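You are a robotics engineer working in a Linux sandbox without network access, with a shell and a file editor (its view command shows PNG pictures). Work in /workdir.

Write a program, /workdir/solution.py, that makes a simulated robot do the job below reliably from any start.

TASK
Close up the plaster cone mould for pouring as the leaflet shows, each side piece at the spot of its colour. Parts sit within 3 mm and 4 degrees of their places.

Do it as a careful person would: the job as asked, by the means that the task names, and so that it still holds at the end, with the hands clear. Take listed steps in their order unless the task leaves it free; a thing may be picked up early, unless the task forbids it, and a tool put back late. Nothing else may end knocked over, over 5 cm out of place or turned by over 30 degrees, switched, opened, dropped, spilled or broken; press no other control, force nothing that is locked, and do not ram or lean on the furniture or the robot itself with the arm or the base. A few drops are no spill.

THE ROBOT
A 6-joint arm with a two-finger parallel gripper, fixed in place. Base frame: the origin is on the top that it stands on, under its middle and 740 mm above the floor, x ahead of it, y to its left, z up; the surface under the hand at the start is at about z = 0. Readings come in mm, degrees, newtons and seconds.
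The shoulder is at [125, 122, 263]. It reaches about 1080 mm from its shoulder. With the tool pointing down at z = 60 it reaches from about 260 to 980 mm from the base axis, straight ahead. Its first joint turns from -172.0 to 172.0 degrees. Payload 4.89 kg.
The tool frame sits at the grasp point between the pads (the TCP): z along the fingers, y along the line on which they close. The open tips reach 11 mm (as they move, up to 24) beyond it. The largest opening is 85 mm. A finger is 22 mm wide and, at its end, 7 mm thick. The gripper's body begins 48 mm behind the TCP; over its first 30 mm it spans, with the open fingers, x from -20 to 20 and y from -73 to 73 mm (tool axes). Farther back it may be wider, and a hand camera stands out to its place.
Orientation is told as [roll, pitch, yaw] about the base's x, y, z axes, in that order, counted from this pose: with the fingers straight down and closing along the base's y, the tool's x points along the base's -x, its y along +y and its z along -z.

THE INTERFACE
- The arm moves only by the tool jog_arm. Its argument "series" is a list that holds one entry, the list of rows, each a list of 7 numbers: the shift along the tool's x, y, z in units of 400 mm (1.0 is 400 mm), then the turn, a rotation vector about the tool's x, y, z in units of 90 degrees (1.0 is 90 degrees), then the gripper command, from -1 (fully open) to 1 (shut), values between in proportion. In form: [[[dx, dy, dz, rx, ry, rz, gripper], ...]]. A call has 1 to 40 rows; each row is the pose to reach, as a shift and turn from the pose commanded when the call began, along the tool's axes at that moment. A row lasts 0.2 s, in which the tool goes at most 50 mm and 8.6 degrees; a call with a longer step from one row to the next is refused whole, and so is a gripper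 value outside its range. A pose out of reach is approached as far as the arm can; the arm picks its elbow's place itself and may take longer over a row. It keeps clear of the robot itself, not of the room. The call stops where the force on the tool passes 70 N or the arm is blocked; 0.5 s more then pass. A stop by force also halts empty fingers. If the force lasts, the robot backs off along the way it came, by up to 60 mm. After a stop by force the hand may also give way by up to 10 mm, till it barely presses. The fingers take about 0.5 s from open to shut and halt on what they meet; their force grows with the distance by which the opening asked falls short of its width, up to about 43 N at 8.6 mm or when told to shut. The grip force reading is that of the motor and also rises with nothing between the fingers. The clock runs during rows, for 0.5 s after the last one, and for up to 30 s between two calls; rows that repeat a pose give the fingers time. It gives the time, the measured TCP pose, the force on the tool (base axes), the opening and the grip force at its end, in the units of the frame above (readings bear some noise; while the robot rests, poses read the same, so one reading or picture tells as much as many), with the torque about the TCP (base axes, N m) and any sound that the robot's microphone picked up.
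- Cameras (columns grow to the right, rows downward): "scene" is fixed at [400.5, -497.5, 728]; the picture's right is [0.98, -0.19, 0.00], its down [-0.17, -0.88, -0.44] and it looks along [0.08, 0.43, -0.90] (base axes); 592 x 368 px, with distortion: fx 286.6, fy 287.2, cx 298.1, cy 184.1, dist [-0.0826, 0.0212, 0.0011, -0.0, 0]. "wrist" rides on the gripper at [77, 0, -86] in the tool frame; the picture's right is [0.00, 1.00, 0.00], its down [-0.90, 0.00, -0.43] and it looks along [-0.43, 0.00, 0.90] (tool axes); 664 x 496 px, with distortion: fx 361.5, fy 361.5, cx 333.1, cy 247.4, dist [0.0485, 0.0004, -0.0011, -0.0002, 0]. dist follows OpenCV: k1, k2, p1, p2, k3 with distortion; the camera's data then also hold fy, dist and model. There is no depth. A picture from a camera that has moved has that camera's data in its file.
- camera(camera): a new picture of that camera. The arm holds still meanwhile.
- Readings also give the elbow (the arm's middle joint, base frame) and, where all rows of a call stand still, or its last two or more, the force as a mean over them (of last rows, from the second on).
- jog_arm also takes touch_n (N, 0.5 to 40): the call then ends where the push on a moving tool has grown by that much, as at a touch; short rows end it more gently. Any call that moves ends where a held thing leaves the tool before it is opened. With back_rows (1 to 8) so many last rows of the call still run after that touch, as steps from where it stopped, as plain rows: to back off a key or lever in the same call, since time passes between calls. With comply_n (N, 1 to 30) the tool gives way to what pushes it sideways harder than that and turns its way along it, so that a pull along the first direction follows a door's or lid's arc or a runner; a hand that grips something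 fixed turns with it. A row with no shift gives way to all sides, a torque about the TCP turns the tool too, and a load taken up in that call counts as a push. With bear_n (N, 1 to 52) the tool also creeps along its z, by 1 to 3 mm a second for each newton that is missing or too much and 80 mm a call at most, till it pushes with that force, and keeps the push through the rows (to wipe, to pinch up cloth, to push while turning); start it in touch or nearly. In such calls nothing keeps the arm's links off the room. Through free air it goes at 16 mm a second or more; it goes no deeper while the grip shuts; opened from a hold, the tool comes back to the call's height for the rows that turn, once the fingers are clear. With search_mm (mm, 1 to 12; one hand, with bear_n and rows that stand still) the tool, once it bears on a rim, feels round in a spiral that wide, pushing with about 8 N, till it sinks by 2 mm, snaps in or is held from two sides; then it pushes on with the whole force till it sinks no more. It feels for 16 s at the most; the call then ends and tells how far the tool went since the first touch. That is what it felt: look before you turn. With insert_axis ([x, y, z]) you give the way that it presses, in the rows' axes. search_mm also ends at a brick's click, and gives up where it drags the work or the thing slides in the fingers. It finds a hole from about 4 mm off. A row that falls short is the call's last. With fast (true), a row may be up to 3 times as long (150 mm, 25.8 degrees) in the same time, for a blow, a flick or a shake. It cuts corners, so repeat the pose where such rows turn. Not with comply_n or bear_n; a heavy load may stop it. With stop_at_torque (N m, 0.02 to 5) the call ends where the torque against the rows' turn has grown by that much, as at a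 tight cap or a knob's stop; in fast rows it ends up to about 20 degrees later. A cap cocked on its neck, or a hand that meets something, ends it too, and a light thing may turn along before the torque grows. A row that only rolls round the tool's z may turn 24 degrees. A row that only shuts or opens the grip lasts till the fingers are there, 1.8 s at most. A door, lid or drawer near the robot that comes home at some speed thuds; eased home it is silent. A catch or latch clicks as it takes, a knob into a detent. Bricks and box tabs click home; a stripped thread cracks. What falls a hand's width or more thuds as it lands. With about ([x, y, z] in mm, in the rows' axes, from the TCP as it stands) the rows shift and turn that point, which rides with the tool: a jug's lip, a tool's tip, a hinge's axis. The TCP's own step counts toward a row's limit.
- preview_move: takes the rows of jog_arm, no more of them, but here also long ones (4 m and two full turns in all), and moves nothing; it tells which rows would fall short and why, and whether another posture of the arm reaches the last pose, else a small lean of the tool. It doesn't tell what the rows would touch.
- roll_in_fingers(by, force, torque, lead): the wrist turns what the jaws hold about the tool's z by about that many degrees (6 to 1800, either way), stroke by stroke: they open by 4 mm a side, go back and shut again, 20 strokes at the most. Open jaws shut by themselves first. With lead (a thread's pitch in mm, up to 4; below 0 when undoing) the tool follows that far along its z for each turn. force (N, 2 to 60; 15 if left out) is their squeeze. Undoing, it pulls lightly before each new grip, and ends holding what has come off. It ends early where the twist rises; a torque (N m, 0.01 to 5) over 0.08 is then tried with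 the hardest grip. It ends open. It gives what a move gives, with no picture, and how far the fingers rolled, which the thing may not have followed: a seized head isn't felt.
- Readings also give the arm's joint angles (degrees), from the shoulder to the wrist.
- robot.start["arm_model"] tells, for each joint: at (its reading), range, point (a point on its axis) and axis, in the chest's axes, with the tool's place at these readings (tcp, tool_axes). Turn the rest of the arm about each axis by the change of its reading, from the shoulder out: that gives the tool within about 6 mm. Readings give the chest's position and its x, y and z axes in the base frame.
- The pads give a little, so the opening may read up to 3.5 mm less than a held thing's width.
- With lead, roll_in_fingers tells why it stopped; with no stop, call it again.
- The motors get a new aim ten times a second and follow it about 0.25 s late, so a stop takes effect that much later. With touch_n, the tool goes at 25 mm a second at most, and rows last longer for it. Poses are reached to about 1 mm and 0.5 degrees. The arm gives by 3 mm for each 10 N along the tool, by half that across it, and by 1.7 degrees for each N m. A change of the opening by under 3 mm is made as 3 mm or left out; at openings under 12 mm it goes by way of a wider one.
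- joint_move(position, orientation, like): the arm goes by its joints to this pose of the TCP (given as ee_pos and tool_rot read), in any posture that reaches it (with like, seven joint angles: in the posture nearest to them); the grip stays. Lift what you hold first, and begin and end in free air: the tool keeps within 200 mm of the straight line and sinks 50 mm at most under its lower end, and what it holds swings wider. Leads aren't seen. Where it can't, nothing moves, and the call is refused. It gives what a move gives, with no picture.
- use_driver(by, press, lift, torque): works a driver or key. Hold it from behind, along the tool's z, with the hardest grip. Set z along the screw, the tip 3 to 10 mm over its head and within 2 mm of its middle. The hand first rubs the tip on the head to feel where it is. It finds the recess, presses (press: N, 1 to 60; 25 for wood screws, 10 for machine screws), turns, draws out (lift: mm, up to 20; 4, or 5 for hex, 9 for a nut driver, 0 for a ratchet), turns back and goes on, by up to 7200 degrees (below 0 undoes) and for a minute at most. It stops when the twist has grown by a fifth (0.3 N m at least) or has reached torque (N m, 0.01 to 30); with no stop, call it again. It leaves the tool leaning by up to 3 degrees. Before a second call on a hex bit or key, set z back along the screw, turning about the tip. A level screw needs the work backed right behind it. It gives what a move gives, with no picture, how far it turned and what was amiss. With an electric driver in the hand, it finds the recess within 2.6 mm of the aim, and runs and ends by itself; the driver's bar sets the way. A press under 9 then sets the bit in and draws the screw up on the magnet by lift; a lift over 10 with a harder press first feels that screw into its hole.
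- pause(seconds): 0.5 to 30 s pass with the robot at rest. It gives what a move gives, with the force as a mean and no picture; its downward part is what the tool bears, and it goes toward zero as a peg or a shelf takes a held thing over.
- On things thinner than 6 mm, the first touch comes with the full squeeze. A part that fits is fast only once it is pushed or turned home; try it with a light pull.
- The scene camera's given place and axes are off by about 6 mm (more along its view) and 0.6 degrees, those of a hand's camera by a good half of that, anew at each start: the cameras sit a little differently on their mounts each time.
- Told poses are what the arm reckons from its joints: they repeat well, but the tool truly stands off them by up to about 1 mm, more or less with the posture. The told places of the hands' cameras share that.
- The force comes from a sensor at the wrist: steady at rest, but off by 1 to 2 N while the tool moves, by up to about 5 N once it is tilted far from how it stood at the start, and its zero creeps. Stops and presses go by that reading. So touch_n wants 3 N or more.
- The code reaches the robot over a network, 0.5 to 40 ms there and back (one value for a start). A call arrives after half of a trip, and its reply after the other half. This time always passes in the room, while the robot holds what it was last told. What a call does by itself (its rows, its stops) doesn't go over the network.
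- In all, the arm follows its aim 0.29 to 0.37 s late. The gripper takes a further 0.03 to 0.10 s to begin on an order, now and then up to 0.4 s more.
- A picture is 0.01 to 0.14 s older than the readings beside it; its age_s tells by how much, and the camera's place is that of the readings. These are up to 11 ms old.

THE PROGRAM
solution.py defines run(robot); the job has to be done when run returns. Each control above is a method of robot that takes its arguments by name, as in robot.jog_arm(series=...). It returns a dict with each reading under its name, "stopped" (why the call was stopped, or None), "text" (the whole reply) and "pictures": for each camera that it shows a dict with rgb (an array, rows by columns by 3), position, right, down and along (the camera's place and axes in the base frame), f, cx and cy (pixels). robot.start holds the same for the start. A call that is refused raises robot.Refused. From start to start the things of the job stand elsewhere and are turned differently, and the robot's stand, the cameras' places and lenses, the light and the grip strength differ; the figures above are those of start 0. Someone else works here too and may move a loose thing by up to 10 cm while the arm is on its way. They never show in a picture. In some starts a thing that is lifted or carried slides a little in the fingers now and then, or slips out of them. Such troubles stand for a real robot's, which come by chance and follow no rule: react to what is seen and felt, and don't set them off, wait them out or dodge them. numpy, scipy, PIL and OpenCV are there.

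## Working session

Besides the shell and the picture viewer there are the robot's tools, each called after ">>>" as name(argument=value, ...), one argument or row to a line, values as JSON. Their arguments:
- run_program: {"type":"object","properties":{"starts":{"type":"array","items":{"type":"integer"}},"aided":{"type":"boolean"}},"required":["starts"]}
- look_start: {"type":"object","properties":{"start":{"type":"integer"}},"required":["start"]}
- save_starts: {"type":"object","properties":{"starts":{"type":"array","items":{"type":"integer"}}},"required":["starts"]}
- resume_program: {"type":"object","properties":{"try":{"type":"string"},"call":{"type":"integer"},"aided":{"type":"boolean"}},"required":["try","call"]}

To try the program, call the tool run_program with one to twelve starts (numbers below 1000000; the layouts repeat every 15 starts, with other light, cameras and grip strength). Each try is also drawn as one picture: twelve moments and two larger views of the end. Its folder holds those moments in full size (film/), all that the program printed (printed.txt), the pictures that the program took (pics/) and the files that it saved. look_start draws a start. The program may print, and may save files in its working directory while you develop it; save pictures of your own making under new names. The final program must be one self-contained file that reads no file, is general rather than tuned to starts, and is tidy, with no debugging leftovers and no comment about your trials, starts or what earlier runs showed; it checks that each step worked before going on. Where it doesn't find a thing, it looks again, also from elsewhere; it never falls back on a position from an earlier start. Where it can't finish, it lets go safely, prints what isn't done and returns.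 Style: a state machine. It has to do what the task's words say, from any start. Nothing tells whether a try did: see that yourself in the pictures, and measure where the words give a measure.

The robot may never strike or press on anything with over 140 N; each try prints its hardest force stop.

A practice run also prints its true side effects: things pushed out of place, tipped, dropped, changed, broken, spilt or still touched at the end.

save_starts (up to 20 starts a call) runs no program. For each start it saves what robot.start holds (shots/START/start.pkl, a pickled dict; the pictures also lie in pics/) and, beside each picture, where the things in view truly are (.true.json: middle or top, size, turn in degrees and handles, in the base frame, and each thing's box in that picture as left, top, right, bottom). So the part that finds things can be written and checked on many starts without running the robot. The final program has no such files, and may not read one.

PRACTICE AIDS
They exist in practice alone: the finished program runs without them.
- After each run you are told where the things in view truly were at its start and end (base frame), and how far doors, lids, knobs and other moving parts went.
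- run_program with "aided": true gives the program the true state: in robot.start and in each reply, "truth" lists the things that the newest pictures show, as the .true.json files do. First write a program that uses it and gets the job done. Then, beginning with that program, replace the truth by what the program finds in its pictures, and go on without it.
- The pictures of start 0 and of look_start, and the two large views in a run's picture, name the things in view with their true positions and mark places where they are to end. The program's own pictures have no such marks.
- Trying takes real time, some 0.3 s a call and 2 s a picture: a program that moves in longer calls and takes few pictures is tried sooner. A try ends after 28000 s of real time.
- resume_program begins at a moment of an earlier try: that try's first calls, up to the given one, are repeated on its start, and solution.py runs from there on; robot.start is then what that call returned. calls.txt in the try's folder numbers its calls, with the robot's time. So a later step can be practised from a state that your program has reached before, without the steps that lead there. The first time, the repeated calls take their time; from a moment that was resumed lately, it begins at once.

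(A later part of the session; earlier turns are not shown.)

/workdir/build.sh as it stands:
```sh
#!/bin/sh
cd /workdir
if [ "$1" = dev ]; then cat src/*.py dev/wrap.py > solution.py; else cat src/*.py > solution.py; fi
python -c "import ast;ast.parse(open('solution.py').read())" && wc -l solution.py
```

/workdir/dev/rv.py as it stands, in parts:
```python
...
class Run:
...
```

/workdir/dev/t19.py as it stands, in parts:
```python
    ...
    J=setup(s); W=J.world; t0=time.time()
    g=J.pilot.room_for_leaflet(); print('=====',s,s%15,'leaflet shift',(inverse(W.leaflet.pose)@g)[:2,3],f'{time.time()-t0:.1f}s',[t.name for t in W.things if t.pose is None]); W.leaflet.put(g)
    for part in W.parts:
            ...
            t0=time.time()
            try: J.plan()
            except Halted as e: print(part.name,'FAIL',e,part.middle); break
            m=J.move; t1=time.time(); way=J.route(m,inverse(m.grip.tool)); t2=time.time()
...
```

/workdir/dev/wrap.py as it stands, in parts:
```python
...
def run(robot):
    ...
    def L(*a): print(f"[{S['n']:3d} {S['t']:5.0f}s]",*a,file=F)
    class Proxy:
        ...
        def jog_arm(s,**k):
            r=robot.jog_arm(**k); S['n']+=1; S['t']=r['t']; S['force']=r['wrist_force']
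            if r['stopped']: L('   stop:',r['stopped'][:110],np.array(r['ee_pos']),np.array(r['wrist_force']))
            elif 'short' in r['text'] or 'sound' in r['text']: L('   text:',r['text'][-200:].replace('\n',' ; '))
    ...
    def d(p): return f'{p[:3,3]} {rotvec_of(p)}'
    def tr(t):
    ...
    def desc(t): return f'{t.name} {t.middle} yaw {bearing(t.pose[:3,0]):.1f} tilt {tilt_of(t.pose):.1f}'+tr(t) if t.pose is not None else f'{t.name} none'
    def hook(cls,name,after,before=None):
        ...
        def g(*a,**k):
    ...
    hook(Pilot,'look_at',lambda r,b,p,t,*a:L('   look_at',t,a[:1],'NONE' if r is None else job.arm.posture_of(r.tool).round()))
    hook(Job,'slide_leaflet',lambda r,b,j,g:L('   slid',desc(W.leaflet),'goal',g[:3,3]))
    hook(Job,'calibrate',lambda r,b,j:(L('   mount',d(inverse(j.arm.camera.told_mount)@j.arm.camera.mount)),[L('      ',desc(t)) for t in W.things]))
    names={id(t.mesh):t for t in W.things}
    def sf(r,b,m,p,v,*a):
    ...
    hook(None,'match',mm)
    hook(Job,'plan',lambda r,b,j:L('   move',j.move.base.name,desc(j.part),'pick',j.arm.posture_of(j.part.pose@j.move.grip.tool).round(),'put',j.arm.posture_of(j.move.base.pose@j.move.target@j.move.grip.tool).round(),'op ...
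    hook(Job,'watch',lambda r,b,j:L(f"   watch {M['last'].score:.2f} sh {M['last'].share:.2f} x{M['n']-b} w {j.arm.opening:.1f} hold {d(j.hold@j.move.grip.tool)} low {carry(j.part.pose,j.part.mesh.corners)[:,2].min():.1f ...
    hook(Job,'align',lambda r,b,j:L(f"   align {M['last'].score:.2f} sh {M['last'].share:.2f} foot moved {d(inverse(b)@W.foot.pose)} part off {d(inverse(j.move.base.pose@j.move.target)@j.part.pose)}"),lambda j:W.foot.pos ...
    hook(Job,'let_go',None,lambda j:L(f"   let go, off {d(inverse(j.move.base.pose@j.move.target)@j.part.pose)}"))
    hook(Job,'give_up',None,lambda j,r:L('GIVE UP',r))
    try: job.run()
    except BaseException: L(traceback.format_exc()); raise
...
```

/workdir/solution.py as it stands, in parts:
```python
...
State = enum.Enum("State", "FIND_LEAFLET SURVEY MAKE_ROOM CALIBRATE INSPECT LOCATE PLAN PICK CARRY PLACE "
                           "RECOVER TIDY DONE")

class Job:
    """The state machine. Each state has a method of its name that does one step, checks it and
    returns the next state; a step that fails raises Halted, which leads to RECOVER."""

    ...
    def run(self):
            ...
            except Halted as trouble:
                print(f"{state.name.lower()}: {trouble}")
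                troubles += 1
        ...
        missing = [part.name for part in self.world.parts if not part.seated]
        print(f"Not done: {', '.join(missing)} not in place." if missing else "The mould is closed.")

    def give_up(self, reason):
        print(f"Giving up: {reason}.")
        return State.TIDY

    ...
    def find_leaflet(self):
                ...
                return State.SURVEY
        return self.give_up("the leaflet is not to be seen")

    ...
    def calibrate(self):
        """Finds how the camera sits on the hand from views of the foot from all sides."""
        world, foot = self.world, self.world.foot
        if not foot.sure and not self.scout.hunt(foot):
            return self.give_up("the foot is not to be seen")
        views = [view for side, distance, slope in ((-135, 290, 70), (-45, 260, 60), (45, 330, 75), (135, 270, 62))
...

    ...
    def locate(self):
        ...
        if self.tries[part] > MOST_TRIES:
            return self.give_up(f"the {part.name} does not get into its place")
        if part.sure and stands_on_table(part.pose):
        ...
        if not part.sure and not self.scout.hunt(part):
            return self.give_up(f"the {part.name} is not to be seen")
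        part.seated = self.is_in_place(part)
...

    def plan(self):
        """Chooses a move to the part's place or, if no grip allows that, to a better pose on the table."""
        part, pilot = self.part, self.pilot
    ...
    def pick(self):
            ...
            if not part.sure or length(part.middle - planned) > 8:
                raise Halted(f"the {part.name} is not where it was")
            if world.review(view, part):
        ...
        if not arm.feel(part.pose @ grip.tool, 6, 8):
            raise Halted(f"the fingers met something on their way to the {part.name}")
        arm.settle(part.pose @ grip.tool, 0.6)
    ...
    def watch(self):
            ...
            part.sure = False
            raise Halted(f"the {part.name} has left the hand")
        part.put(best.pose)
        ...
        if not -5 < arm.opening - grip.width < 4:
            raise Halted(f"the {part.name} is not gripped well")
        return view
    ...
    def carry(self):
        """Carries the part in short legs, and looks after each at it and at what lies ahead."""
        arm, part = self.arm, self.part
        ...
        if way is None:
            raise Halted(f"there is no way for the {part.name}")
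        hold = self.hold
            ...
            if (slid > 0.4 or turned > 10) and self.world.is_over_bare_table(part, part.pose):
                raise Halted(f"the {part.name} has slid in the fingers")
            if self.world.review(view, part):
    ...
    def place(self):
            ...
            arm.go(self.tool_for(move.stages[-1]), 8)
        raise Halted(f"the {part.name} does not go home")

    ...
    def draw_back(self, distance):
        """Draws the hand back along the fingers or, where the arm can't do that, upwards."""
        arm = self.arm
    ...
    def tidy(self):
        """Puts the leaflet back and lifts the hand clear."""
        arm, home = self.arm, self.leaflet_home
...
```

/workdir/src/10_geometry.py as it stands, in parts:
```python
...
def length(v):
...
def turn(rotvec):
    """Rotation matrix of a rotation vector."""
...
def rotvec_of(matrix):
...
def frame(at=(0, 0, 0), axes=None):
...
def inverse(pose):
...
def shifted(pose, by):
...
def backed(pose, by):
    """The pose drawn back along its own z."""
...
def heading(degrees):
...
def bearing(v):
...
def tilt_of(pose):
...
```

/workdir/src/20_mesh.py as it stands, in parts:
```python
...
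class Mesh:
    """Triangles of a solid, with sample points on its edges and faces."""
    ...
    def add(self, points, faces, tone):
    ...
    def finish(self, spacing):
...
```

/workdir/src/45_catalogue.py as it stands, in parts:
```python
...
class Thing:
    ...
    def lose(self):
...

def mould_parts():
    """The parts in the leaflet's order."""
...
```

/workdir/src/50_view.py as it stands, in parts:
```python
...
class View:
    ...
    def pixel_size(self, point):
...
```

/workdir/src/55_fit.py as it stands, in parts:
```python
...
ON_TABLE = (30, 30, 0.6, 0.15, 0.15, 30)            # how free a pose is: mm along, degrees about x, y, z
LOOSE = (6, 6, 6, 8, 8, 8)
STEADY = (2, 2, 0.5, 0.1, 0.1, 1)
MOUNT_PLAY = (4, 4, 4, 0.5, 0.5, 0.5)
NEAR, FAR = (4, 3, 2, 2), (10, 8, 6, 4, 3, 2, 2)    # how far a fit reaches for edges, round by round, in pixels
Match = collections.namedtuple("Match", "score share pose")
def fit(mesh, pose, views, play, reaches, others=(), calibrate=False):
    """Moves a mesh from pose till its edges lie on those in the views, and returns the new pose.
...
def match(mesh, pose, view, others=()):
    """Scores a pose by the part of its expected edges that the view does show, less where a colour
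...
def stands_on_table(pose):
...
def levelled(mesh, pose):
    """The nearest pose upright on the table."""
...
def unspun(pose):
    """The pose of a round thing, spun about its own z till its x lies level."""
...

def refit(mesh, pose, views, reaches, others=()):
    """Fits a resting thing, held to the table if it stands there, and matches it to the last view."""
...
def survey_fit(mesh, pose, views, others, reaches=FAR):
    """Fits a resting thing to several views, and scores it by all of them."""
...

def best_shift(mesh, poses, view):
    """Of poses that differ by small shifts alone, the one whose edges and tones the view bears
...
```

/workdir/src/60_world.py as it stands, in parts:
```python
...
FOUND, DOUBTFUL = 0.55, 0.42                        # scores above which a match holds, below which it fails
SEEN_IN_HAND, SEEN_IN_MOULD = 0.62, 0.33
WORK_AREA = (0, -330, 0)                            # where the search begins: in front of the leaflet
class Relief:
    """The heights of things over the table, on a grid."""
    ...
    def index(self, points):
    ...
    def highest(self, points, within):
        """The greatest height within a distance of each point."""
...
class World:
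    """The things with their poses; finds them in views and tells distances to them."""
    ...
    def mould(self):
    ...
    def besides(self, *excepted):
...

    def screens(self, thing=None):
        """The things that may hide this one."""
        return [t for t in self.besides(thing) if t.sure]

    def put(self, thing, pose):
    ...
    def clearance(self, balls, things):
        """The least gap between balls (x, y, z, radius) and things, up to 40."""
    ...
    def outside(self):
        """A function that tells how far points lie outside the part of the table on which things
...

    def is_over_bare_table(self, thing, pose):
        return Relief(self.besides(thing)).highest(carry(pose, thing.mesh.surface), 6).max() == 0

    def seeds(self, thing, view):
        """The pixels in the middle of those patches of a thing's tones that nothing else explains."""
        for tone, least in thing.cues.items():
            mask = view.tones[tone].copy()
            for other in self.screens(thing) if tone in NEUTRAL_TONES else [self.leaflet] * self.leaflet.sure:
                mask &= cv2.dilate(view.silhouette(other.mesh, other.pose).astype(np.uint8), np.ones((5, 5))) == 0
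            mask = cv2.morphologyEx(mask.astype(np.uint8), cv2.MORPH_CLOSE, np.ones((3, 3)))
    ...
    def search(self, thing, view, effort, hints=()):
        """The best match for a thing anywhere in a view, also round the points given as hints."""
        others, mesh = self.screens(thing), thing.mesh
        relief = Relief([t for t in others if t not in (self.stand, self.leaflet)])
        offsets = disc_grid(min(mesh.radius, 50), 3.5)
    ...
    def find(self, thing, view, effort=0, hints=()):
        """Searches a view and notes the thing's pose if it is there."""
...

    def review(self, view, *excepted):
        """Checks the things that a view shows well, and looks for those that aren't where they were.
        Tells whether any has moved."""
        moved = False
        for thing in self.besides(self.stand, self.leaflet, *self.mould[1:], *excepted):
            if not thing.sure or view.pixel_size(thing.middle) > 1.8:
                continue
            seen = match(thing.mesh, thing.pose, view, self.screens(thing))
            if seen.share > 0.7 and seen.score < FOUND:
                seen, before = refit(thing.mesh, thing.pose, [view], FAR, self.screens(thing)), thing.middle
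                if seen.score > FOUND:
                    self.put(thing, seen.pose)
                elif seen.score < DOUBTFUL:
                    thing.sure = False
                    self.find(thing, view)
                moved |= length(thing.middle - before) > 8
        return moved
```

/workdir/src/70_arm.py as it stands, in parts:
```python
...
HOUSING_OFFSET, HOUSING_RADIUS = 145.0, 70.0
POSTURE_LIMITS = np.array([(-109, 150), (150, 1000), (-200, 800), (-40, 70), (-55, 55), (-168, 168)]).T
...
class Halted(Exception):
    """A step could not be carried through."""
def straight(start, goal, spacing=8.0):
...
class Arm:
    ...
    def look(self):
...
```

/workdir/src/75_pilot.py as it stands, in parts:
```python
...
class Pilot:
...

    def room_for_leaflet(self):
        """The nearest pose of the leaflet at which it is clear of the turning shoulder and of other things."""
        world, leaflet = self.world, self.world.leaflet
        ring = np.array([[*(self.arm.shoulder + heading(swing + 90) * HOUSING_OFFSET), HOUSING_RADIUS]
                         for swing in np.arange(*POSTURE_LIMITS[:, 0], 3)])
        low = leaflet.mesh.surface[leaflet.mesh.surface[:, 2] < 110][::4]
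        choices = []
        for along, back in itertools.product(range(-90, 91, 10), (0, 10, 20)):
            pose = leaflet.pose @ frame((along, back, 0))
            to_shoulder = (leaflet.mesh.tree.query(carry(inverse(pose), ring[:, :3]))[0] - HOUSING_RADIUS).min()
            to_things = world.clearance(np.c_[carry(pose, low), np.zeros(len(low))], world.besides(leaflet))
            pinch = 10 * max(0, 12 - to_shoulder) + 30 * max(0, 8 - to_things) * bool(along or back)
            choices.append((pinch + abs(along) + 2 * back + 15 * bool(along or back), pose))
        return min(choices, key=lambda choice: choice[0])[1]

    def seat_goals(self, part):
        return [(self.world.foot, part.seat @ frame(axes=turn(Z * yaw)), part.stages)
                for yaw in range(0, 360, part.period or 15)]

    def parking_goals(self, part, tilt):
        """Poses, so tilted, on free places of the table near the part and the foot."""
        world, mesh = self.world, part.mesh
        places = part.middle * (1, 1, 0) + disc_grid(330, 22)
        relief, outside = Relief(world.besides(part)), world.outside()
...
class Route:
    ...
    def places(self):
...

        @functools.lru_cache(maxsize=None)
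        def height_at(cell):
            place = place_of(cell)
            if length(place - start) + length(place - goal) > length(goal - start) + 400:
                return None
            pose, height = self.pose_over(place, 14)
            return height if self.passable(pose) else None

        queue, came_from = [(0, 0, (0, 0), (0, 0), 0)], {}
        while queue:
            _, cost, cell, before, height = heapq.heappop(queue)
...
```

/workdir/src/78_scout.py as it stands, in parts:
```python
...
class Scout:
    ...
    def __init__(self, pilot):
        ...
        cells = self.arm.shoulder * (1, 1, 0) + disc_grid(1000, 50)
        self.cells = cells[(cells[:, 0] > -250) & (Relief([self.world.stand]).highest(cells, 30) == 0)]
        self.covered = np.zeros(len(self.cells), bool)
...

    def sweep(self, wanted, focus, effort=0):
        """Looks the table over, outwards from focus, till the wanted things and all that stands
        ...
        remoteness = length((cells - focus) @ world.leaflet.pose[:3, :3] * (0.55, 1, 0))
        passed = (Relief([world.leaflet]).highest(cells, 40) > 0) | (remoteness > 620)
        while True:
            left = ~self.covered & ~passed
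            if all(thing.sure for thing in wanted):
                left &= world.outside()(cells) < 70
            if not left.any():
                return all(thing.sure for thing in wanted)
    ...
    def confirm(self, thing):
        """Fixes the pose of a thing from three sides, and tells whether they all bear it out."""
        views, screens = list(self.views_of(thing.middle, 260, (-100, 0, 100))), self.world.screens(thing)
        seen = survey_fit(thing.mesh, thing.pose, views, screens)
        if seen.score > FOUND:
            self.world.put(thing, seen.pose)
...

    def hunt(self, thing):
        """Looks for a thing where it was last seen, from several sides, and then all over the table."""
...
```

View /workdir/shots/12/pics/000_scene.png

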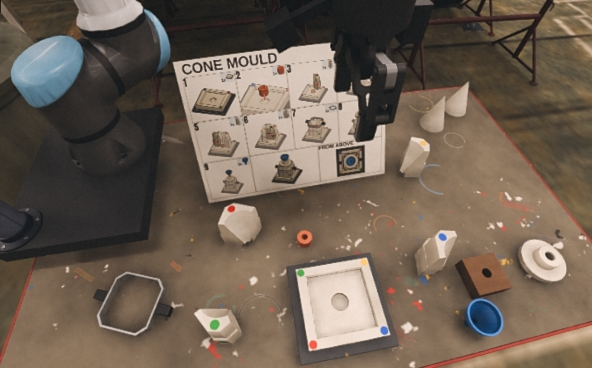

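```bash
cd /workdir && python - <<'EOF'
def sub(p,*pairs):
    s=open(p).read()
    for a,b in zip(pairs[::2],pairs[1::2]):
        assert a in s,(p,a); s=s.replace(a,b)
    open(p,'w').write(s)
sub('src/20_mesh.py','''    def sweep(self''','''    def join(self, other, pose):
        self.add(carry(pose, other.vertices), other.faces, None)
        self.face_tones[-len(other.faces):] = other.face_tones
        return self

    def sweep(self''')
s=open('src/55_fit.py').read()
a=s.index('def refit('); b=s.index('def best_shift(')
s=s[:a]+'''def refit(mesh, pose, views, reaches, others=(), play=None):
    """Fits a thing to some views and scores it by all of them. Unless its play is given, a thing
    that stands on the table is held to it."""
    if not views:
        return Match(0.0, 0.0, pose)
    if play is None and stands_on_table(pose):
        pose, play = levelled(mesh, pose), ON_TABLE
    pose = fit(mesh, pose, views, play or LOOSE, reaches, others)
    scores, shares = np.array([match(mesh, pose, view, others)[:2] for view in views]).T
    return Match(scores @ shares / max(shares.sum(), 1e-9), shares.max(), pose)


'''+s[b:]
s=s.replace('STEADY = (2, 2, 0.5, 0.1, 0.1, 1)\n','STEADY = (2, 2, 0.5, 0.1, 0.1, 1)\nSETTLED = (1.5, 1.5, 0.3, 0.5, 0.5, 2)\n')
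open('src/55_fit.py','w').write(s)
sub('src/45_catalogue.py','''def mould_parts():''','''@functools.lru_cache(maxsize=None)
def mould_mesh(foot, *parts):
    """The foot with these parts in their places."""
    mesh = Mesh().join(foot.mesh, frame())
    for part in parts:
        mesh.join(part.mesh, part.seat)
    return mesh.finish(3) if parts else foot.mesh


def mould_parts():''')
s=open('src/60_world.py').read()
a=s.index('    def review(')
s=s[:a]+'''    def review(self, view, *excepted):
        """Checks the things that a view shows well, and looks for those that aren't where they were.
        Tells whether any has moved."""
        moved = False
        for thing in self.besides(self.stand, self.leaflet, *self.mould[1:], *excepted):
            before = thing.middle
            seen = match(self.shape_of(thing), thing.pose, view, self.screens(thing))
            if seen.share < 0.7 or view.pixel_size(before) > 1.8 or thing.sure and seen.score > FOUND:
                continue
            seen = self.measure(thing, [view])
            if seen.score > FOUND:
                self.put(thing, seen.pose)
            elif seen.score < DOUBTFUL:
                thing.sure = False
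                self.find(thing, view)
            moved |= length(thing.middle - before) > 8
        return moved
'''
open('src/60_world.py','w').write(s)
sub('src/60_world.py','''        return [t for t in self.besides(thing) if t.sure]
''','''        return [t for t in self.besides(*(self.mould if thing is self.foot else [thing])) if t.sure]

    def shape_of(self, thing):
        """The mesh by which a thing is known in pictures: the foot's includes the parts on it."""
        return mould_mesh(*self.mould) if thing is self.foot else thing.mesh

    def measure(self, thing, views, reaches=FAR, play=None, guess=None):
        """The match of a thing to some views, fitted from its known pose or from a guess."""
        return refit(self.shape_of(thing), thing.pose if guess is None else guess, views, reaches,
                     self.screens(thing), play)
''','''        others, mesh = self.screens(thing), thing.mesh
''','''        others, mesh = self.screens(thing), self.shape_of(thing)
''','def screens(self, thing=None)','def screens(self, thing)',
'''    def is_over_bare_table(self, thing, pose):
        return Relief(self.besides(thing)).highest(carry(pose, thing.mesh.surface), 6).max() == 0
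''','''    def is_over_bare_table(self, thing, pose):
        return Relief(self.besides(thing)).highest(carry(pose, thing.mesh.surface), 3).max() == 0

    def error_of(self, part):
        """How far a part is from its place in the mould, in mm and in degrees."""
        off = inverse(self.foot.pose @ part.seat) @ part.pose
        yaw = (bearing(off[:3, 0]) + part.period / 2) % part.period - part.period / 2 if part.period else 0
        return np.array([length(carry(off, part.mesh.middle) - part.mesh.middle), math.hypot(yaw, tilt_of(off))])
''')
s=open('src/75_pilot.py').read()
a=s.index('    def room_for_leaflet('); b=s.index('    def seat_goals(')
s=s[:a]+'''    def room_for_leaflet(self):
        """The least shift of the leaflet, back and then along, that takes it clear of the turning
        shoulder without touching other things: its poses on the way, none if it had best stay."""
        world, leaflet = self.world, self.world.leaflet
        ring = np.array([self.arm.shoulder + heading(swing + 90) * HOUSING_OFFSET
                         for swing in np.arange(*POSTURE_LIMITS[:, 0], 3)])
        low = leaflet.mesh.surface[leaflet.mesh.surface[:, 2] < 110][::4]

        def pinch(pose):
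            return max(0, 12 + HOUSING_RADIUS - leaflet.mesh.tree.query(carry(inverse(pose), ring))[0].min())

        def is_free(pose):
            return world.clearance(np.c_[carry(pose, low), np.zeros(len(low))], world.besides(leaflet)) > 8

        choices = [(10 * pinch(leaflet.pose) - 15, [])]
        for back, side in itertools.product(range(0, 51, 10), (1, -1)):
            corner = leaflet.pose @ frame(Y * back)
            poses = (corner @ frame(X * side * along) for along in range(10, 91, 10))
            choices += [(10 * pinch(pose) + length((pose - corner)[:3, 3]) + 2 * back, [corner, pose])
                        for pose in itertools.takewhile(is_free, poses)]
        return min(choices, key=lambda choice: choice[0])[1]

'''+s[b:]
open('src/75_pilot.py','w').write(s)
sub('src/78_scout.py','.highest(cells, 30) == 0)]','.highest(cells, 65) == 0)]',
'''        passed = (Relief([world.leaflet]).highest(cells, 40) > 0) | (remoteness > 620)
''','''        from_leaflet = np.abs(carry(inverse(world.leaflet.pose), cells)[:, :2]) - (210, 96)
        passed = (from_leaflet < 40).all(axis=1) | (remoteness > 620)
''','''                left &= world.outside()(cells) < 70
''','''                left &= (world.outside()(cells) < 70) | (from_leaflet < (150, 0)).all(axis=1)
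''','''        views, screens = list(self.views_of(thing.middle, 260, (-100, 0, 100))), self.world.screens(thing)
        seen = survey_fit(thing.mesh, thing.pose, views, screens)
''','''        seen = self.world.measure(thing, list(self.views_of(thing.middle, 260, (-100, 0, 100))))
''','''    def hunt(self, thing):''','''    def update(self, *excepted):
        """Looks for the things that were seen to have left their places, and forgets those that
        have gone."""
        for thing in self.world.besides(*self.world.mould, *excepted):
            if not thing.sure:
                place = thing.place
                if not any(self.world.find(thing, view, 0, [place]) for view in self.views_of(place, 400, (0, 120), 75)):
                    thing.lose()

    def hunt(self, thing):''')
EOF
cat > src/80_job.py <<'EOF'


# ---------------------------------------------------------------- the job

IN_PLACE = (2.3, 3.0)                               # mm and degrees
MOST_TRIES, MOST_TROUBLES = 12, 40
State = enum.Enum("State", "FIND_LEAFLET SURVEY MAKE_ROOM CALIBRATE INSPECT CHOOSE LOCATE PLAN PICK CARRY PLACE "
                           "RECOVER TIDY DONE")


class Job:
    """The state machine. Each state has a method of its name that does one step, checks it and
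    returns the next state; a step that fails raises Halted, which leads to RECOVER."""

    def __init__(self, robot):
        self.arm, self.world = Arm(robot), World()
        self.pilot = Pilot(self.arm, self.world)
        self.scout = Scout(self.pilot)
        self.checkpoint = State.FIND_LEAFLET        # where to go on after a trouble
        self.leaflet_way = []                       # the poses through which the leaflet goes back
        self.part = self.move = None
        self.hold = None                            # the held part's pose in the tool frame
        self.trail = []                             # its poses since it was picked up
        self.tries, self.grips_failed = collections.Counter(), collections.Counter()

    def run(self):
        state, troubles = State.FIND_LEAFLET, 0
        while state is not State.DONE and troubles < MOST_TROUBLES + 5:
            try:
                state = getattr(self, state.name.lower())()
            except Halted as trouble:
                print(f"{state.name.lower()}: {trouble}")
                troubles += 1
                if troubles >= MOST_TROUBLES:
                    self.checkpoint = State.TIDY
                state = State.RECOVER
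        missing = [part.name for part in self.world.parts if not part.seated]
        print(f"Not done: {', '.join(missing)} not in place." if missing else "The mould is closed.")

    @staticmethod
    def give_up(reason):
        print(f"Giving up: {reason}.")
        return State.TIDY

    # ---- getting ready

    def find_leaflet(self):
        swing = self.arm.posture_of(self.arm.tool)[0]
        for more in (0, 40, 80, -30):
            if self.world.find_leaflet(self.scout.look_round(np.clip(swing + more, -105, 120))):
                self.checkpoint = State.SURVEY
                return State.SURVEY
        return self.give_up("the leaflet is not to be seen")

    def survey(self):
        world = self.world
        self.scout.sweep([world.foot, *world.parts], carry(world.leaflet.pose, WORK_AREA))
        return State.MAKE_ROOM

    def make_room(self):
        """Moves the leaflet aside if the arm's shoulder would brush it."""
        way = self.pilot.room_for_leaflet()
        self.tries[self.world.leaflet] += 1
        if not way or self.tries[self.world.leaflet] > 4:
            return State.CALIBRATE if self.checkpoint is State.SURVEY else State.INSPECT
        self.leaflet_way = self.leaflet_way or [way[0], self.world.leaflet.pose]
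        self.move_leaflet(way)
        return self.checkpoint

    def move_leaflet(self, way):
        """Takes the leaflet by its top edge through some poses, just clear of the table."""
        arm, pilot, world, leaflet = self.arm, self.pilot, self.world, self.world.leaflet
        grip = min(leaflet.grips, key=lambda g: g.cost + sum(pilot.strain(p @ g.tool) for p in (leaflet.pose, *way)))
        arm.asked_opening = 60
        pilot.travel(backed(leaflet.pose @ grip.tool, 70))
        if arm.feel(leaflet.pose @ grip.tool, 8, 8):
            arm.set_fingers(grip.squeeze)
            lifted = [shifted(pose, Z * 3) for pose in (leaflet.pose, *way)]
            for pose in (*lifted, way[-1]):
                if not arm.feel(pose @ grip.tool, 20, 6):
                    break
            leaflet.put(levelled(leaflet.mesh, arm.tool @ inverse(grip.tool)))
            arm.set_fingers(60)
        arm.go(backed(arm.tool, 70))
        views = list(self.scout.views_of(leaflet.middle, 480, [30]))
        seen = world.measure(leaflet, views)
        if seen.score > DOUBTFUL:
            leaflet.put(seen.pose)
        else:
            world.find_leaflet(views + self.scout.look_round(arm.posture_of(arm.tool)[0]))

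    def calibrate(self):
        """Finds how the camera sits on the hand from views of the foot from all sides."""
        world, foot = self.world, self.world.foot
        if not foot.sure and not self.scout.hunt(foot):
            return self.give_up("the foot is not to be seen")
        views = [view for side, distance, slope in ((-135, 290, 70), (-45, 260, 60), (45, 330, 75), (135, 270, 62))
                 for view in self.scout.views_of(foot.middle + Z * 12, distance, [side], slope)]
        if min(world.measure(foot, [view]).score for view in views or [self.arm.look()]) < DOUBTFUL:
            foot.sure = False
            raise Halted("the foot is not where it was")
        foot.put(fit(foot.mesh, foot.pose, views, ON_TABLE, (12, *FAR), world.screens(foot), calibrate=True))
        self.checkpoint = State.INSPECT
        return State.CHOOSE

    # ---- one part after the other

    def inspect(self):
        """Checks the foot and the parts on it from two sides. The hoop vouches for the parts within it."""
        world, foot = self.world, self.world.foot
        if not foot.sure and not self.scout.hunt(foot):
            return self.give_up("the foot is not to be seen")
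        views = list(self.scout.views_of(carry(foot.pose, world.shape_of(foot).middle + Z * 15), 280, (-70, 70), 62))
        seen = world.measure(foot, views)
        if seen.score < DOUBTFUL:
            foot.sure = False
            raise Halted("the foot is not where it was")
        world.put(foot, seen.pose)
        for part in world.mould[:0:-1]:
            spun = foot.pose @ part.seat @ frame(axes=turn(Z * bearing((inverse(foot.pose) @ part.pose)[:3, 0])))
            seen = world.measure(part, views, FAR[2:], SETTLED, spun)
            if seen.share > 0.3:
                part.put(seen.pose)
                part.sure = seen.score > DOUBTFUL
                part.seated = seen.score > FOUND and (world.error_of(part) < IN_PLACE).all()
            if part.seated and part.name == "hoop":
                break
        world.review(views[-1])
        return State.CHOOSE

    def choose(self):
        self.part = next((part for part in self.world.parts if not part.seated), None)
        return State.LOCATE if self.part else State.TIDY

    def locate(self):
        part, scout = self.part, self.scout
        if part.sure and stands_on_table(part.pose):
            for view in scout.views_of(part.middle, 340, [0], 75):
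                self.world.review(view)
        elif part.sure:
            scout.confirm(part)
        if not part.sure and not scout.hunt(part):
            return self.give_up(f"the {part.name} is not to be seen")
        scout.update(part)
        part.seated = (self.world.error_of(part) < IN_PLACE).all()
        return State.CHOOSE if part.seated else State.PLAN

    def plan(self):
        """Chooses a move to the part's place or, if no grip allows that, to a better pose on the table."""
        part, pilot = self.part, self.pilot
        self.tries[part] += 1
        if self.tries[part] > MOST_TRIES:
            return self.give_up(f"the {part.name} does not get into its place")
        if not part.period:
            part.put(unspun(part.pose))
        seats = [pilot.seat_goals(part)]
        parkings = [pilot.parking_goals(part, tilt) for tilt in (0, 70, 90) if tilt < max(1, tilt_of(part.pose) - 30)]
        for choices, margin, spare in ((seats, 10, 18), (seats, 3, 18), (parkings, 10, 18), (parkings, 3, 18),
                                       (seats, 1.5, 10), (parkings, 1.5, 10)):
            for goals in choices:
                for move in itertools.islice(pilot.moves(part, goals, margin, spare, self.grips_failed), 4):
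                    if self.route(move, inverse(move.grip.tool)):
                        self.move = move
                        return State.PICK
        print(f"plan: no way is found to take the {part.name}")
        self.tries[part] += 3
        part.sure = False
        return State.MAKE_ROOM

    def route(self, move, hold):
        goal = move.base.pose @ shifted(move.target, move.stages[0])
        return Route(self.pilot, self.part, hold, move.grip.width, goal).poses()

    def pick(self):
        """Closes in on the part with two looks on the way, and grips it."""
        arm, world, part, grip = self.arm, self.world, self.part, self.move.grip
        depth, planned = grip_depth(part.mesh, grip), part.middle
        self.grips_failed[id(grip)] += 1
        arm.asked_opening = self.move.opening
        for back, go in ((depth + 75, self.pilot.travel), (depth + 10, arm.go)):
            go(backed(part.pose @ grip.tool, back))
            view = arm.look()
            seen = world.measure(part, [view])
            if seen.score < DOUBTFUL or length(carry(seen.pose, part.mesh.middle) - planned) > 8:
                part.sure = False
                raise Halted(f"the {part.name} is not where it was")
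            part.put(seen.pose)
            if world.review(view, part):
                return State.PLAN
        if not arm.feel(part.pose @ grip.tool, 6, 8):
            raise Halted(f"the fingers met something on their way to the {part.name}")
        arm.settle(part.pose @ grip.tool, 0.6)
        self.hold, self.trail = inverse(arm.tool) @ part.pose, [part.pose]
        arm.set_fingers(grip.squeeze)
        self.watch()
        self.grips_failed[id(grip)] -= 1
        return State.CARRY

    def watch(self):
        """Takes a view of the held part and renews its pose in the hand. Halts if the hold has failed."""
        arm, part = self.arm, self.part
        view, sightings = arm.look(), []
        part.put(view.tool @ self.hold)
        for slide, swing in ((0, 0), (7, 0), (14, 0), (4, 10), (4, -10), (22, 0), (8, 22), (8, -22)):
            guess = view.tool @ frame(Z * slide, turn(Y * swing)) @ self.hold
            seen = self.world.measure(part, [view], FAR, LOOSE, guess)
            sightings.append(seen._replace(score=seen.score - 0.05 * bool(sightings)))
            if sightings[-1].score > SEEN_IN_HAND or sightings[0].share < 0.15:
                break
        best = max(sightings, key=lambda seen: seen.score)
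        if sightings[0].share >= 0.15:
            part.sure = best.score > DOUBTFUL
            if not part.sure:
                raise Halted(f"the {part.name} has left the hand")
            part.put(best.pose)
            self.hold = inverse(view.tool) @ part.pose
        if not -4.5 < arm.opening - self.move.grip.width < 4:
            raise Halted(f"the {part.name} is not gripped well")
        return view

    def has_slid(self):
        off = self.hold @ self.move.grip.tool
        return off[2, 3] > 0.4 * grip_depth(self.part.mesh, self.move.grip) or length(rotvec_of(off)) > 10

    def carry(self):
        """Carries the part in short legs, and looks after each at it and at what lies ahead."""
        arm, part = self.arm, self.part
        way = self.route(self.move, self.hold)
        if way is None:
            raise Halted(f"there is no way for the {part.name}")
        for leg in np.split(np.array(way), range(5, len(way) - 3, LEG)):
            self.trail += list(leg)
            tools = list(leg @ inverse(self.hold))
            arm.follow(straight(arm.tool, tools[0]) + tools[1:], 16)
            view = self.watch()
            if self.has_slid() and self.world.is_over_bare_table(part, part.pose):
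                raise Halted(f"the {part.name} has slid in the fingers")
            if self.world.review(view, part):
                return State.CARRY
        return State.PLACE

    def tool_for(self, offset):
        return self.move.base.pose @ shifted(self.move.target, offset) @ inverse(self.hold)

    def approach(self, stage):
        """Goes to a stage, and renews the poses of the held part and of the mould from one and the same view."""
        world, foot = self.world, self.world.foot
        if not self.arm.feel(self.tool_for(stage), 10, 8):
            raise Halted(f"the {self.part.name} met something on its way in")
        view = self.watch()
        if self.move.base is foot:
            seen = world.measure(foot, [view], FAR[2:], STEADY)
            if seen.score < DOUBTFUL:
                foot.sure = False
                raise Halted("the foot is not where it was")
            world.put(foot, seen.pose)

    def place(self):
        """Brings the part in by its stages and down till it rests, and lets go of it."""
        arm, part, move = self.arm, self.part, self.move
        seating = move.base is self.world.foot
        for stage in move.stages[:-1]:
            self.approach(stage)
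            self.trail.append(part.pose)
        for nudge in (0 * X, 0 * X, X, -X, Y, -Y):
            self.approach(move.stages[-1])
            self.trail.append(part.pose)
            above = move.stages[-1] + nudge
            arm.settle(self.tool_for(above))
            arm.feel(self.tool_for(above * (1, 1, 0) - Z * (3 if seating else 12)), 6, 3)
            self.watch()
            if not seating or (inverse(move.base.pose @ move.target) @ part.pose)[2, 3] < 1.8:
                self.let_go()
                part.seated = seating
                return State.INSPECT if seating else State.LOCATE
        raise Halted(f"the {part.name} does not go home")

    def let_go(self):
        arm = self.arm
        arm.set_fingers(max(arm.opening, self.move.grip.width) + 12)
        self.hold = None
        self.draw_back(grip_depth(self.part.mesh, self.move.grip) + 25)

    def draw_back(self, distance):
        """Draws the hand back along the fingers or, where the arm can't do that, upwards."""
        arm = self.arm
        goals = (backed(arm.tool, distance), shifted(arm.tool, Z * distance))
        arm.go(next((goal for goal in goals if arm.links(goal) is not None), goals[1]), 15)

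    # ---- troubles and the end

    def recover(self):
        """Sets down what is still held, and takes the hand clear."""
        arm, part = self.arm, self.part
        if self.hold is None:
            arm.set_fingers(max(arm.asked_opening, arm.opening, 30))
            self.draw_back(60 * (arm.tool[2, 3] < 330))
            return self.checkpoint
        if arm.opening > arm.asked_opening + 1 or part.sure:
            self.set_down()
        part.put(arm.tool @ self.hold)
        part.sure = False
        self.let_go()
        return self.checkpoint

    def set_down(self):
        """Lowers the held part: into its place if it is almost there, else onto the bare table,
        back along the way that it came."""
        arm, world, part = self.arm, self.world, self.part
        trail, self.trail = self.trail, []
        if not (world.error_of(part) < (6, 6)).all():
            while trail and not world.is_over_bare_table(part, arm.tool @ self.hold):
                arm.go(trail[-3:][0] @ inverse(self.hold), 16)
                del trail[-3:]
        lowest = min(carry(arm.tool @ self.hold, part.mesh.corners)[:, 2].min(), arm.tool[2, 3] - 20)
        arm.feel(shifted(arm.tool, -Z * (lowest + 3)), 5)

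    def tidy(self):
        """Puts the leaflet back and lifts the hand clear."""
        arm, way = self.arm, self.leaflet_way
        self.checkpoint = State.TIDY
        for _ in range(3):
            if way and length((way[-1] - self.world.leaflet.pose)[:2, 3]) > 12:
                self.move_leaflet(way)
        arm.go(shifted(arm.tool, Z * max(0, 330 - arm.tool[2, 3])))
        return State.DONE


def run(robot):
    Job(robot).run()
EOF
python - <<'EOF'
s=open('/workdir/dev/wrap.py').read()
a=s.index("    names={id(t.mesh)"); b=s.index("    hook(Job,'plan'")
s=s[:a]+'''    M={'all':[]}
    def ms(r,b,w,t,v,*a):
        M['all'].append(r)
        import sys
        caller=sys._getframe(2).f_code.co_name
        if caller in('watch','review','approach'): return
        off=f' off {d(inverse(W.foot.pose@t.seat)@r.pose)}' if getattr(t,'seated',0) else ''
        L(f'   measure {t.name} n{len(v)} {r.score:.2f} sh {r.share:.2f} moved {carry(r.pose,t.mesh.middle)-t.middle}{off}',tr(t))
    hook(World,'measure',ms)
'''+s[b:]
a=s.index("    hook(Job,'watch'"); b=s.index("    hook(Job,'let_go'")
s=s[:a]+'''    _w=Job.watch
    def watch(j):
        M['all']=[]
        try: return _w(j)
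        finally: L(f"   watch {'/'.join(f'{m.score:.2f}' for m in M['all'])} sh {M['all'][0].share:.2f} w {j.arm.opening:.1f} hold {d(j.hold@j.move.grip.tool)} low {carry(j.part.pose,j.part.mesh.corners)[:,2].min():.1f} at {j.part.middle}",tr(j.part),'Fz',S['force'][2])
    Job.watch=watch
    hook(Job,'approach',lambda r,b,j,st:L(f"   align {M['all'][-1].score:.2f} sh {M['all'][-1].share:.2f} foot moved {d(inverse(b)@W.foot.pose)} part off {d(inverse(j.move.base.pose@j.move.target)@j.part.pose)}"),lambda j,st:W.foot.pose)
'''+s[b:]
s=s.replace("hook(Job,'slide_leaflet',lambda r,b,j,g:L('   slid',desc(W.leaflet),'goal',g[:3,3]))","hook(Job,'move_leaflet',lambda r,b,j,g:L('   slid',desc(W.leaflet),'goal',g[-1][:3,3]))")
s=s.replace("    hook(Job,'give_up',None,lambda j,r:L('GIVE UP',r))\n","    Job.give_up=staticmethod(lambda r,f=Job.give_up:(L('GIVE UP',r),f(r))[1])\n")
s=s.replace("[L('      ',desc(t)) for t in W.things]","[L('      ',desc(t)) for t in W.things if t.pose is None or 'cone' in t.name]")
s=s.replace("r['stopped'][:110]","r['stopped'][:70]")
open('/workdir/dev/wrap.py','w').write(s)
s=open('/workdir/dev/t19.py').read()
s=s.replace("g=J.pilot.room_for_leaflet();","g=(J.pilot.room_for_leaflet() or [W.leaflet.pose])[-1];").replace("try: J.plan()\n            except Halted as e: print(part.name,'FAIL',e,part.middle); break","if J.plan() is not State.PICK: print(part.name,'FAIL',part.middle); break")
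open('/workdir/dev/t19.py','w').write(s)
EOF
cd dev && python t19.py 117 116 | cut -c1-170; python - <<'EOF'
from rv import *
r=Run('017_start0')
for n,ns in ((292,[292]),(294,[294]),(342,[342]),(353,[351,353]),(365,[363,365])):
    ns=[min(r.shots,key=lambda k:abs(k-x)) for x in ns]
    V=[r.view(k) for k in ns]; W=r.world(ns[-1]); x=r.shots[ns[-1]]
    if x['hold'] is not None: r.thing(x['part']).put(V[-1].tool@x['hold'])
    t0=time.time(); m=W.measure(W.foot,V,FAR[2:],STEADY if len(V)==1 else None); print(ns,round(m.score,2),round(m.share,2),(m.pose-W.foot.pose)[:3,3],m.pose[:3,3],f'{time.time()-t0:.1f}s')
    if len(V)>1:
        W.put(W.foot,m.pose)
        for p in W.mould[:0:-1]:
            spun = W.foot.pose @ p.seat @ frame(axes=turn(Z * bearing((inverse(W.foot.pose) @ p.pose)[:3, 0])))
            s=W.measure(p,V,FAR[2:],SETTLED,spun); p.put(s.pose); print('   ',p.name,round(s.score,2),round(s.share,2),W.error_of(p))
EOF
```

```text
===== 117 12 leaflet shift [30. 40.] 0.3s ['plaster cone']
tip insert    foot [ 446. -241.] open 18 cost 0 pick [-49. 435.  13.  -0.  -0. 134.] put [  0.  -0. 141.] n 41 L 186 h mean 38 max 49  1.3s 0.1s
red piece     foot [ 323. -205.] open 18 cost 0 pick [-62. 296.  64.  -0.   0.  96.] put [  0.  -0. -13.] n 98 L 262 h mean 25 max 50  0.3s 0.1s
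blue piece    foot [ 682. -332.] open 18 cost 0 pick [-39. 688.  64.  -0.  -0. -70.] put [ 0. -0. 81.] n 125 L 259 h mean 26 max 49  0.3s 0.1s
yellow piece  foot [ 734. -105.] open 18 cost 0 pick [-20. 671.  64.  -0.  -0.  50.] put [ 0. -0. -5.] n 92 L 345 h mean 24 max 49  0.4s 0.2s
green piece   foot [ 279. -380.] open 18 cost 0 pick [-78. 422.  64.  -0.  -0. -67.] put [ 0. -0. 80.] n 90 L 226 h mean 28 max 49  0.3s 0.1s
hoop          foot [ 106. -310.] open 18 cost 0 pick [-94. 324.   7.   0.  -0. -74.] put [  0.  -0. -49.] n 142 L 665 h mean 45 max 136  0.5s 0.3s
cover         foot [ 912. -380.] open 18 cost 0 pick [-35. 804.  -8.  27.   9. -18.] put [ 27.   6. -11.] n 149 L 727 h mean 43 max 139  0.8s 0.4s
funnel        foot [ 707. -455.] open 18 cost 0 pick [-45. 779.  44.  -0.   0.  -0.] put [ 0. -0.  6.] n 74 L 372 h mean 79 max 168  1.3s 0.2s
===== 116 11 leaflet shift [20.  0.] 0.4s ['plaster cone']
tip insert    foot [ 740. -205.] open 18 cost 0 pick [ -28.  698.   13.   -0.   -0. -134.] put [   0.   -0. -139.] n 87 L 381 h mean 26 max 49  1.4s 0.2s
red piece     foot [ 397. -162.] open 18 cost 0 pick [-48. 340.  64.  -0.  -0.  63.] put [  0.  -0. -24.] n 77 L 323 h mean 24 max 50  0.5s 0.2s
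blue piece    foot [ 524. -171.] open 18 cost 0 pick [-36. 483.  64.   0.   0.  63.] put [ 0. -0. 72.] n 62 L 259 h mean 28 max 49  0.5s 0.1s
yellow piece  foot [726. -80.] open 18 cost 0 pick [-20. 721.  54. -15.   5.  58.] put [-10. -12.  -9.] n 93 L 402 h mean 24 max 49  0.3s 0.2s
green piece   foot [ 226. -226.] open 18 cost 0 pick [-82. 287.  61.  -8.  -1. -43.] put [ 2.  7. 65.] n 74 L 251 h mean 24 max 49  0.2s 0.1s
hoop          foot [ 150. -378.] open 18 cost 0 pick [-106.  304.    7.   -0.   -0.  123.] put [  0.  -0. 108.] n 86 L 406 h mean 74 max 137  0.4s 0.2s
cover         foot [ 858. -206.] open 18 cost 0 pick [-24. 813.  22.   0.   0.  90.] put [ 0. -0. 86.] n 143 L 678 h mean 44 max 139  1.5s 0.3s
funnel        foot [ 632. -346.] open 18 cost 0 pick [-43. 655.  44.  -0.   0. -39.] put [  0.  -0. -34.] n 70 L 319 h mean 88 max 168  1.2s 0.1s
[292] 0.77 0.7 [ 0.5 -0.5 -0.1] [ 435.5 -414.    -0.8] 0.3s
[294] 0.72 0.71 [ 0.9 -1.3 -0.1] [ 435.6 -414.4   -1. ] 0.1s
[342] 0.71 0.69 [ 0.1 -0.3 -0.7] [ 435.6 -414.1   -1.5] 0.3s
[351, 353] 0.79 1.0 [0.1 0.7 1.1] [ 435.5 -413.    -0.3] 0.7s
    cover 0.69 1.0 [0.2 0.1]
    hoop 0.87 0.55 [0.2 0.4]
    green piece 0.83 0.38 [0.6 0.8]
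    yellow piece 0.83 0.63 [0.7 0.7]
    blue piece 0.78 0.22 [0.7 0.3]
    red piece 0.86 0.51 [0.5 0.3]
    tip insert 0.0 0.0 [0. 0.]
[363, 365] 0.79 1.0 [ 0.3 -0.3 -0.1] [ 435.7 -413.3   -0.1] 0.5s
    cover 0.69 1.0 [0.2 0.1]
    hoop 0.88 0.55 [0.2 0.3]
    green piece 0.84 0.39 [0.7 0.9]
    yellow piece 0.82 0.62 [0.8 0.6]
    blue piece 0.78 0.2 [0.6 0.6]
    red piece 0.87 0.51 [0.4 0.4]
    tip insert 0.0 0.0 [0. 0.]
```

```bash
cd /workdir && ./build.sh dev
```

```text
1879 solution.py
```

>>> run_program(
  starts=[12,13,3,1],
  aided=true,
)

```text
start 12: the program ran to its end; ended at 533 s after 428 calls; force stops 0; side effects: none; picture: runs/018_start12/film.png
truly, at the start (base frame, mm): mould foot middle [484.0, -378.0, 18.0], turned 179.0 degrees; mould tip insert middle [447.0, -242.0, 12.0], turned 129.0 degrees; red spotted mould piece middle [323.0, -206.0, 48.0], turned 67.0 degrees; blue spotted mould piece middle [682.0, -333.0, 48.0], turned -13.0 degrees; yellow spotted mould piece middle [735.0, -106.0, 48.0], turned 156.0 degrees; green spotted mould piece middle [279.0, -381.0, 48.0], turned -56.0 degrees; mould hoop middle [106.0, -311.0, 9.0], turned 159.0 degrees; mould cover middle [914.0, -382.0, 18.0], turned 166.0 degrees; pouring funnel middle [707.0, -457.0, 31.0], turned -153.0 degrees; leaflet middle [459.0, -13.0, 133.0], turned 1.0 degrees; drilled block middle [770.0, -385.0, 16.0], turned 0.0 degrees
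truly, at the end (base frame, mm): mould foot middle [484.0, -378.0, 18.0], turned 179.0 degrees; red spotted mould piece middle [461.0, -398.0, 76.0], turned 179.0 degrees; blue spotted mould piece middle [509.0, -399.0, 76.0], turned 179.0 degrees; yellow spotted mould piece middle [510.0, -353.0, 76.0], turned 179.0 degrees; green spotted mould piece middle [461.0, -352.0, 76.0], turned 179.0 degrees; mould hoop middle [484.0, -379.0, 87.0], turned 179.0 degrees; mould cover middle [484.0, -379.0, 135.0], turned 140.0 degrees; pouring funnel middle [484.0, -379.0, 158.0], turned -162.0 degrees; leaflet middle [456.0, -10.0, 133.0], turned 1.0 degrees
carry: the yellow piece has left the hand
carry: the yellow piece is not gripped well
The mould is closed.

start 13: the program crashed; ended at 185 s after 38 calls; force stops 0; side effects: none; picture: runs/018_start13/film.png
truly, at the start (base frame, mm): mould foot middle [271.0, 472.0, 18.0], turned 101.0 degrees; mould tip insert middle [427.0, 518.0, 12.0], turned 20.0 degrees; red spotted mould piece middle [232.0, 265.0, 48.0], turned 177.0 degrees; blue spotted mould piece middle [307.0, 664.0, 48.0], turned 36.0 degrees; yellow spotted mould piece middle [226.0, 637.0, 48.0], turned -83.0 degrees; green spotted mould piece middle [336.0, 244.0, 48.0], turned 33.0 degrees; mould hoop middle [357.0, 45.0, 9.0], turned 71.0 degrees; mould cover middle [185.0, 800.0, 18.0], turned -99.0 degrees; pouring funnel middle [442.0, 702.0, 17.0], turned -178.0 degrees
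truly, at the end (base frame, mm): mould foot middle [271.0, 472.0, 18.0], turned 101.0 degrees; mould tip insert middle [427.0, 518.0, 12.0], turned 20.0 degrees; red spotted mould piece middle [232.0, 265.0, 48.0], turned 177.0 degrees; blue spotted mould piece middle [307.0, 664.0, 48.0], turned 36.0 degrees; yellow spotted mould piece middle [226.0, 637.0, 48.0], turned -83.0 degrees; green spotted mould piece middle [336.0, 244.0, 48.0], turned 33.0 degrees; mould hoop middle [357.0, 45.0, 9.0], turned 71.0 degrees; mould cover middle [185.0, 800.0, 18.0], turned -99.0 degrees; pouring funnel middle [442.0, 702.0, 17.0], turned -178.0 degrees; leaflet middle [-4.0, 454.0, 133.0], turned 107.0 degrees
make_room: there is no clear way
recover: the arm fell short of its goal
Traceback (most recent call last):
  File "solution.py", line 1094, in run_along
    self.read(self.robot.jog_arm(series=[series], **options))
              ~~~~~~~~~~~~~~~~~~^^^^^^^^^^^^^^^^^^^^^^^^^^^^
  File "solution.py", line 1820, in jog_arm
    r=robot.jog_arm(**k); S['n']+=1; S['t']=r['t']; S['force']=r['wrist_force']
Refused: row 2 steps farther than a row can; nothing moved

During handling of the above exception, another exception occurred:

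Traceback (most recent call last):
  File "solution.py", line 1876, in run
    try: job.run()
         ~~~~~~~^^
  File "solution.py", line 1506, in run
    state = getattr(self, state.name.lower())()
  File "solution.py", line 1841, in g
    try: r=f(*a,**k)
           ~^^^^^^^^
  File "solution.py", line 1533, in survey
    self.scout.sweep([world.foot, *world.parts], carry(world.leaflet.pose, WORK_AREA))
    ~~~~~~~~~~~~~~~~^^^^^^^^^^^^^^^^^^^^^^^^^^^^^^^^^^^^^^^^^^^^^^^^^^^^^^^^^^^^^^^^^^
  File "solution.py", line 1432, in sweep
    view = self.pilot.look_at(cells[left & (length(cells - first) < 260)].mean(axis=0), 450)
  File "solution.py", line 1841, in g
    try: r=f(*a,**k)
           ~^^^^^^^^
  File "solution.py", line 1196, in look_at
    arm.follow(path)
    ~~~~~~~~~~^^^^^^
  File "solution.py", line 1102, in follow
    if not self.run_along(path, pace):
           ~~~~~~~~~~~~~~^^^^^^^^^^^^
  File "solution.py", line 1095, in run_along
    except self.robot.Refused as refusal:
           ^^^^^^^^^^^^^^^^^^
AttributeError: 'Proxy' object has no attribute 'Refused'

start 3: the program ran to its end; ended at 137 s after 104 calls; force stops 0; side effects: none; picture: runs/018_start3/film.png
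truly, at the start (base frame, mm): mould foot middle [284.0, 296.0, 18.0], turned -84.0 degrees; mould tip insert middle [416.0, 544.0, 12.0], turned 46.0 degrees; red spotted mould piece middle [319.0, 124.0, 48.0], turned -137.0 degrees; blue spotted mould piece middle [310.0, 505.0, 48.0], turned -27.0 degrees; yellow spotted mould piece middle [194.0, 570.0, 48.0], turned -92.0 degrees; green spotted mould piece middle [450.0, 242.0, 48.0], turned 16.0 degrees; mould hoop middle [256.0, -19.0, 9.0], turned 155.0 degrees; mould cover middle [255.0, 760.0, 18.0], turned -51.0 degrees; pouring funnel middle [440.0, 462.0, 31.0], turned -173.0 degrees; leaflet middle [-20.0, 434.0, 133.0], turned 96.0 degrees; drilled block middle [385.0, 670.0, 16.0], turned 90.0 degrees
truly, at the end (base frame, mm): mould foot middle [284.0, 296.0, 18.0], turned -84.0 degrees; red spotted mould piece middle [319.0, 124.0, 48.0], turned -137.0 degrees; blue spotted mould piece middle [310.0, 505.0, 48.0], turned -27.0 degrees; yellow spotted mould piece middle [194.0, 570.0, 48.0], turned -92.0 degrees; green spotted mould piece middle [450.0, 242.0, 48.0], turned 16.0 degrees; mould hoop middle [256.0, -19.0, 9.0], turned 155.0 degrees; mould cover middle [255.0, 760.0, 18.0], turned -51.0 degrees; pouring funnel middle [440.0, 462.0, 31.0], turned -173.0 degrees; leaflet middle [-20.0, 434.0, 133.0], turned 96.0 degrees
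survey: the arm fell short of its goal
recover: the arm fell short of its goal
recover: the arm fell short of its goal
recover: the arm fell short of its goal
recover: the arm fell short of its goal
recover: the arm fell short of its goal
recover: the arm fell short of its goal
recover: the arm fell short of its goal
recover: the arm fell short of its goal
recover: the arm fell short of its goal
recover: the arm fell short of its goal
recover: the arm fell short of its goal
recover: the arm fell short of its goal
recover: the arm fell short of its goal
recover: the arm fell short of its goal
recover: the arm fell short of its goal
recover: the arm fell short of its goal
recover: the arm fell short of its goal
recover: the arm fell short of its goal
recover: the arm fell short of its goal
recover: the arm fell short of its goal
recover: the arm fell short of its goal
recover: the arm fell short of its goal
recover: the arm fell short of its goal
recover: the arm fell short of its goal
recover: the arm fell short of its goal
recover: the arm fell short of its goal
recover: the arm fell short of its goal
recover: the arm fell short of its goal
recover: the arm fell short of its goal
recover: the arm fell short of its goal
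recover: the arm fell short of its goal
recover: the arm fell short of its goal
recover: the arm fell short of its goal
recover: the arm fell short of its goal
recover: the arm fell short of its goal
recover: the arm fell short of its goal
recover: the arm fell short of its goal
recover: the arm fell short of its goal
recover: the arm fell short of its goal
recover: the arm fell short of its goal
recover: the arm fell short of its goal
recover: the arm fell short of its goal
recover: the arm fell short of its goal
recover: the arm fell short of its goal
Not done: tip insert, red piece, blue piece, yellow piece, green piece, hoop, cover, funnel not in place.

start 1: the program ran to its end; ended at 993 s after 777 calls; force stops 0; side effects: cm block was pushed out of place; picture: runs/018_start1/film.png
truly, at the start (base frame, mm): mould foot middle [532.0, 31.0, 18.0], turned -60.0 degrees; mould tip insert middle [759.0, 230.0, 12.0], turned 133.0 degrees; red spotted mould piece middle [355.0, -22.0, 48.0], turned 95.0 degrees; blue spotted mould piece middle [715.0, 102.0, 48.0], turned 80.0 degrees; yellow spotted mould piece middle [572.0, 258.0, 48.0], turned 122.0 degrees; green spotted mould piece middle [523.0, -179.0, 48.0], turned 72.0 degrees; mould hoop middle [301.0, -191.0, 9.0], turned 4.0 degrees; mould cover middle [714.0, 331.0, 18.0], turned 6.0 degrees; pouring funnel middle [844.0, 194.0, 31.0], turned 180.0 degrees; leaflet middle [385.0, 317.0, 133.0], turned 38.0 degrees; drilled block middle [805.0, 155.0, 16.0], turned 64.0 degrees
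truly, at the end (base frame, mm): mould foot middle [532.0, 31.0, 18.0], turned -60.0 degrees; red spotted mould piece middle [561.0, 21.0, 76.0], turned -61.0 degrees; blue spotted mould piece middle [538.0, 64.0, 76.0], turned -60.0 degrees; yellow spotted mould piece middle [497.0, 42.0, 76.0], turned -60.0 degrees; green spotted mould piece middle [521.0, -1.0, 76.0], turned -61.0 degrees; mould hoop middle [533.0, 32.0, 87.0], turned 119.0 degrees; mould cover middle [533.0, 33.0, 135.0], turned -22.0 degrees; pouring funnel middle [533.0, 32.0, 158.0], turned -36.0 degrees; drilled block middle [784.0, 78.0, 16.0], turned 123.0 degrees; leaflet middle [385.0, 317.0, 133.0], turned 38.0 degrees
carry: the funnel has slid in the fingers
Giving up: the funnel does not get into its place.
Not done: funnel not in place.
```

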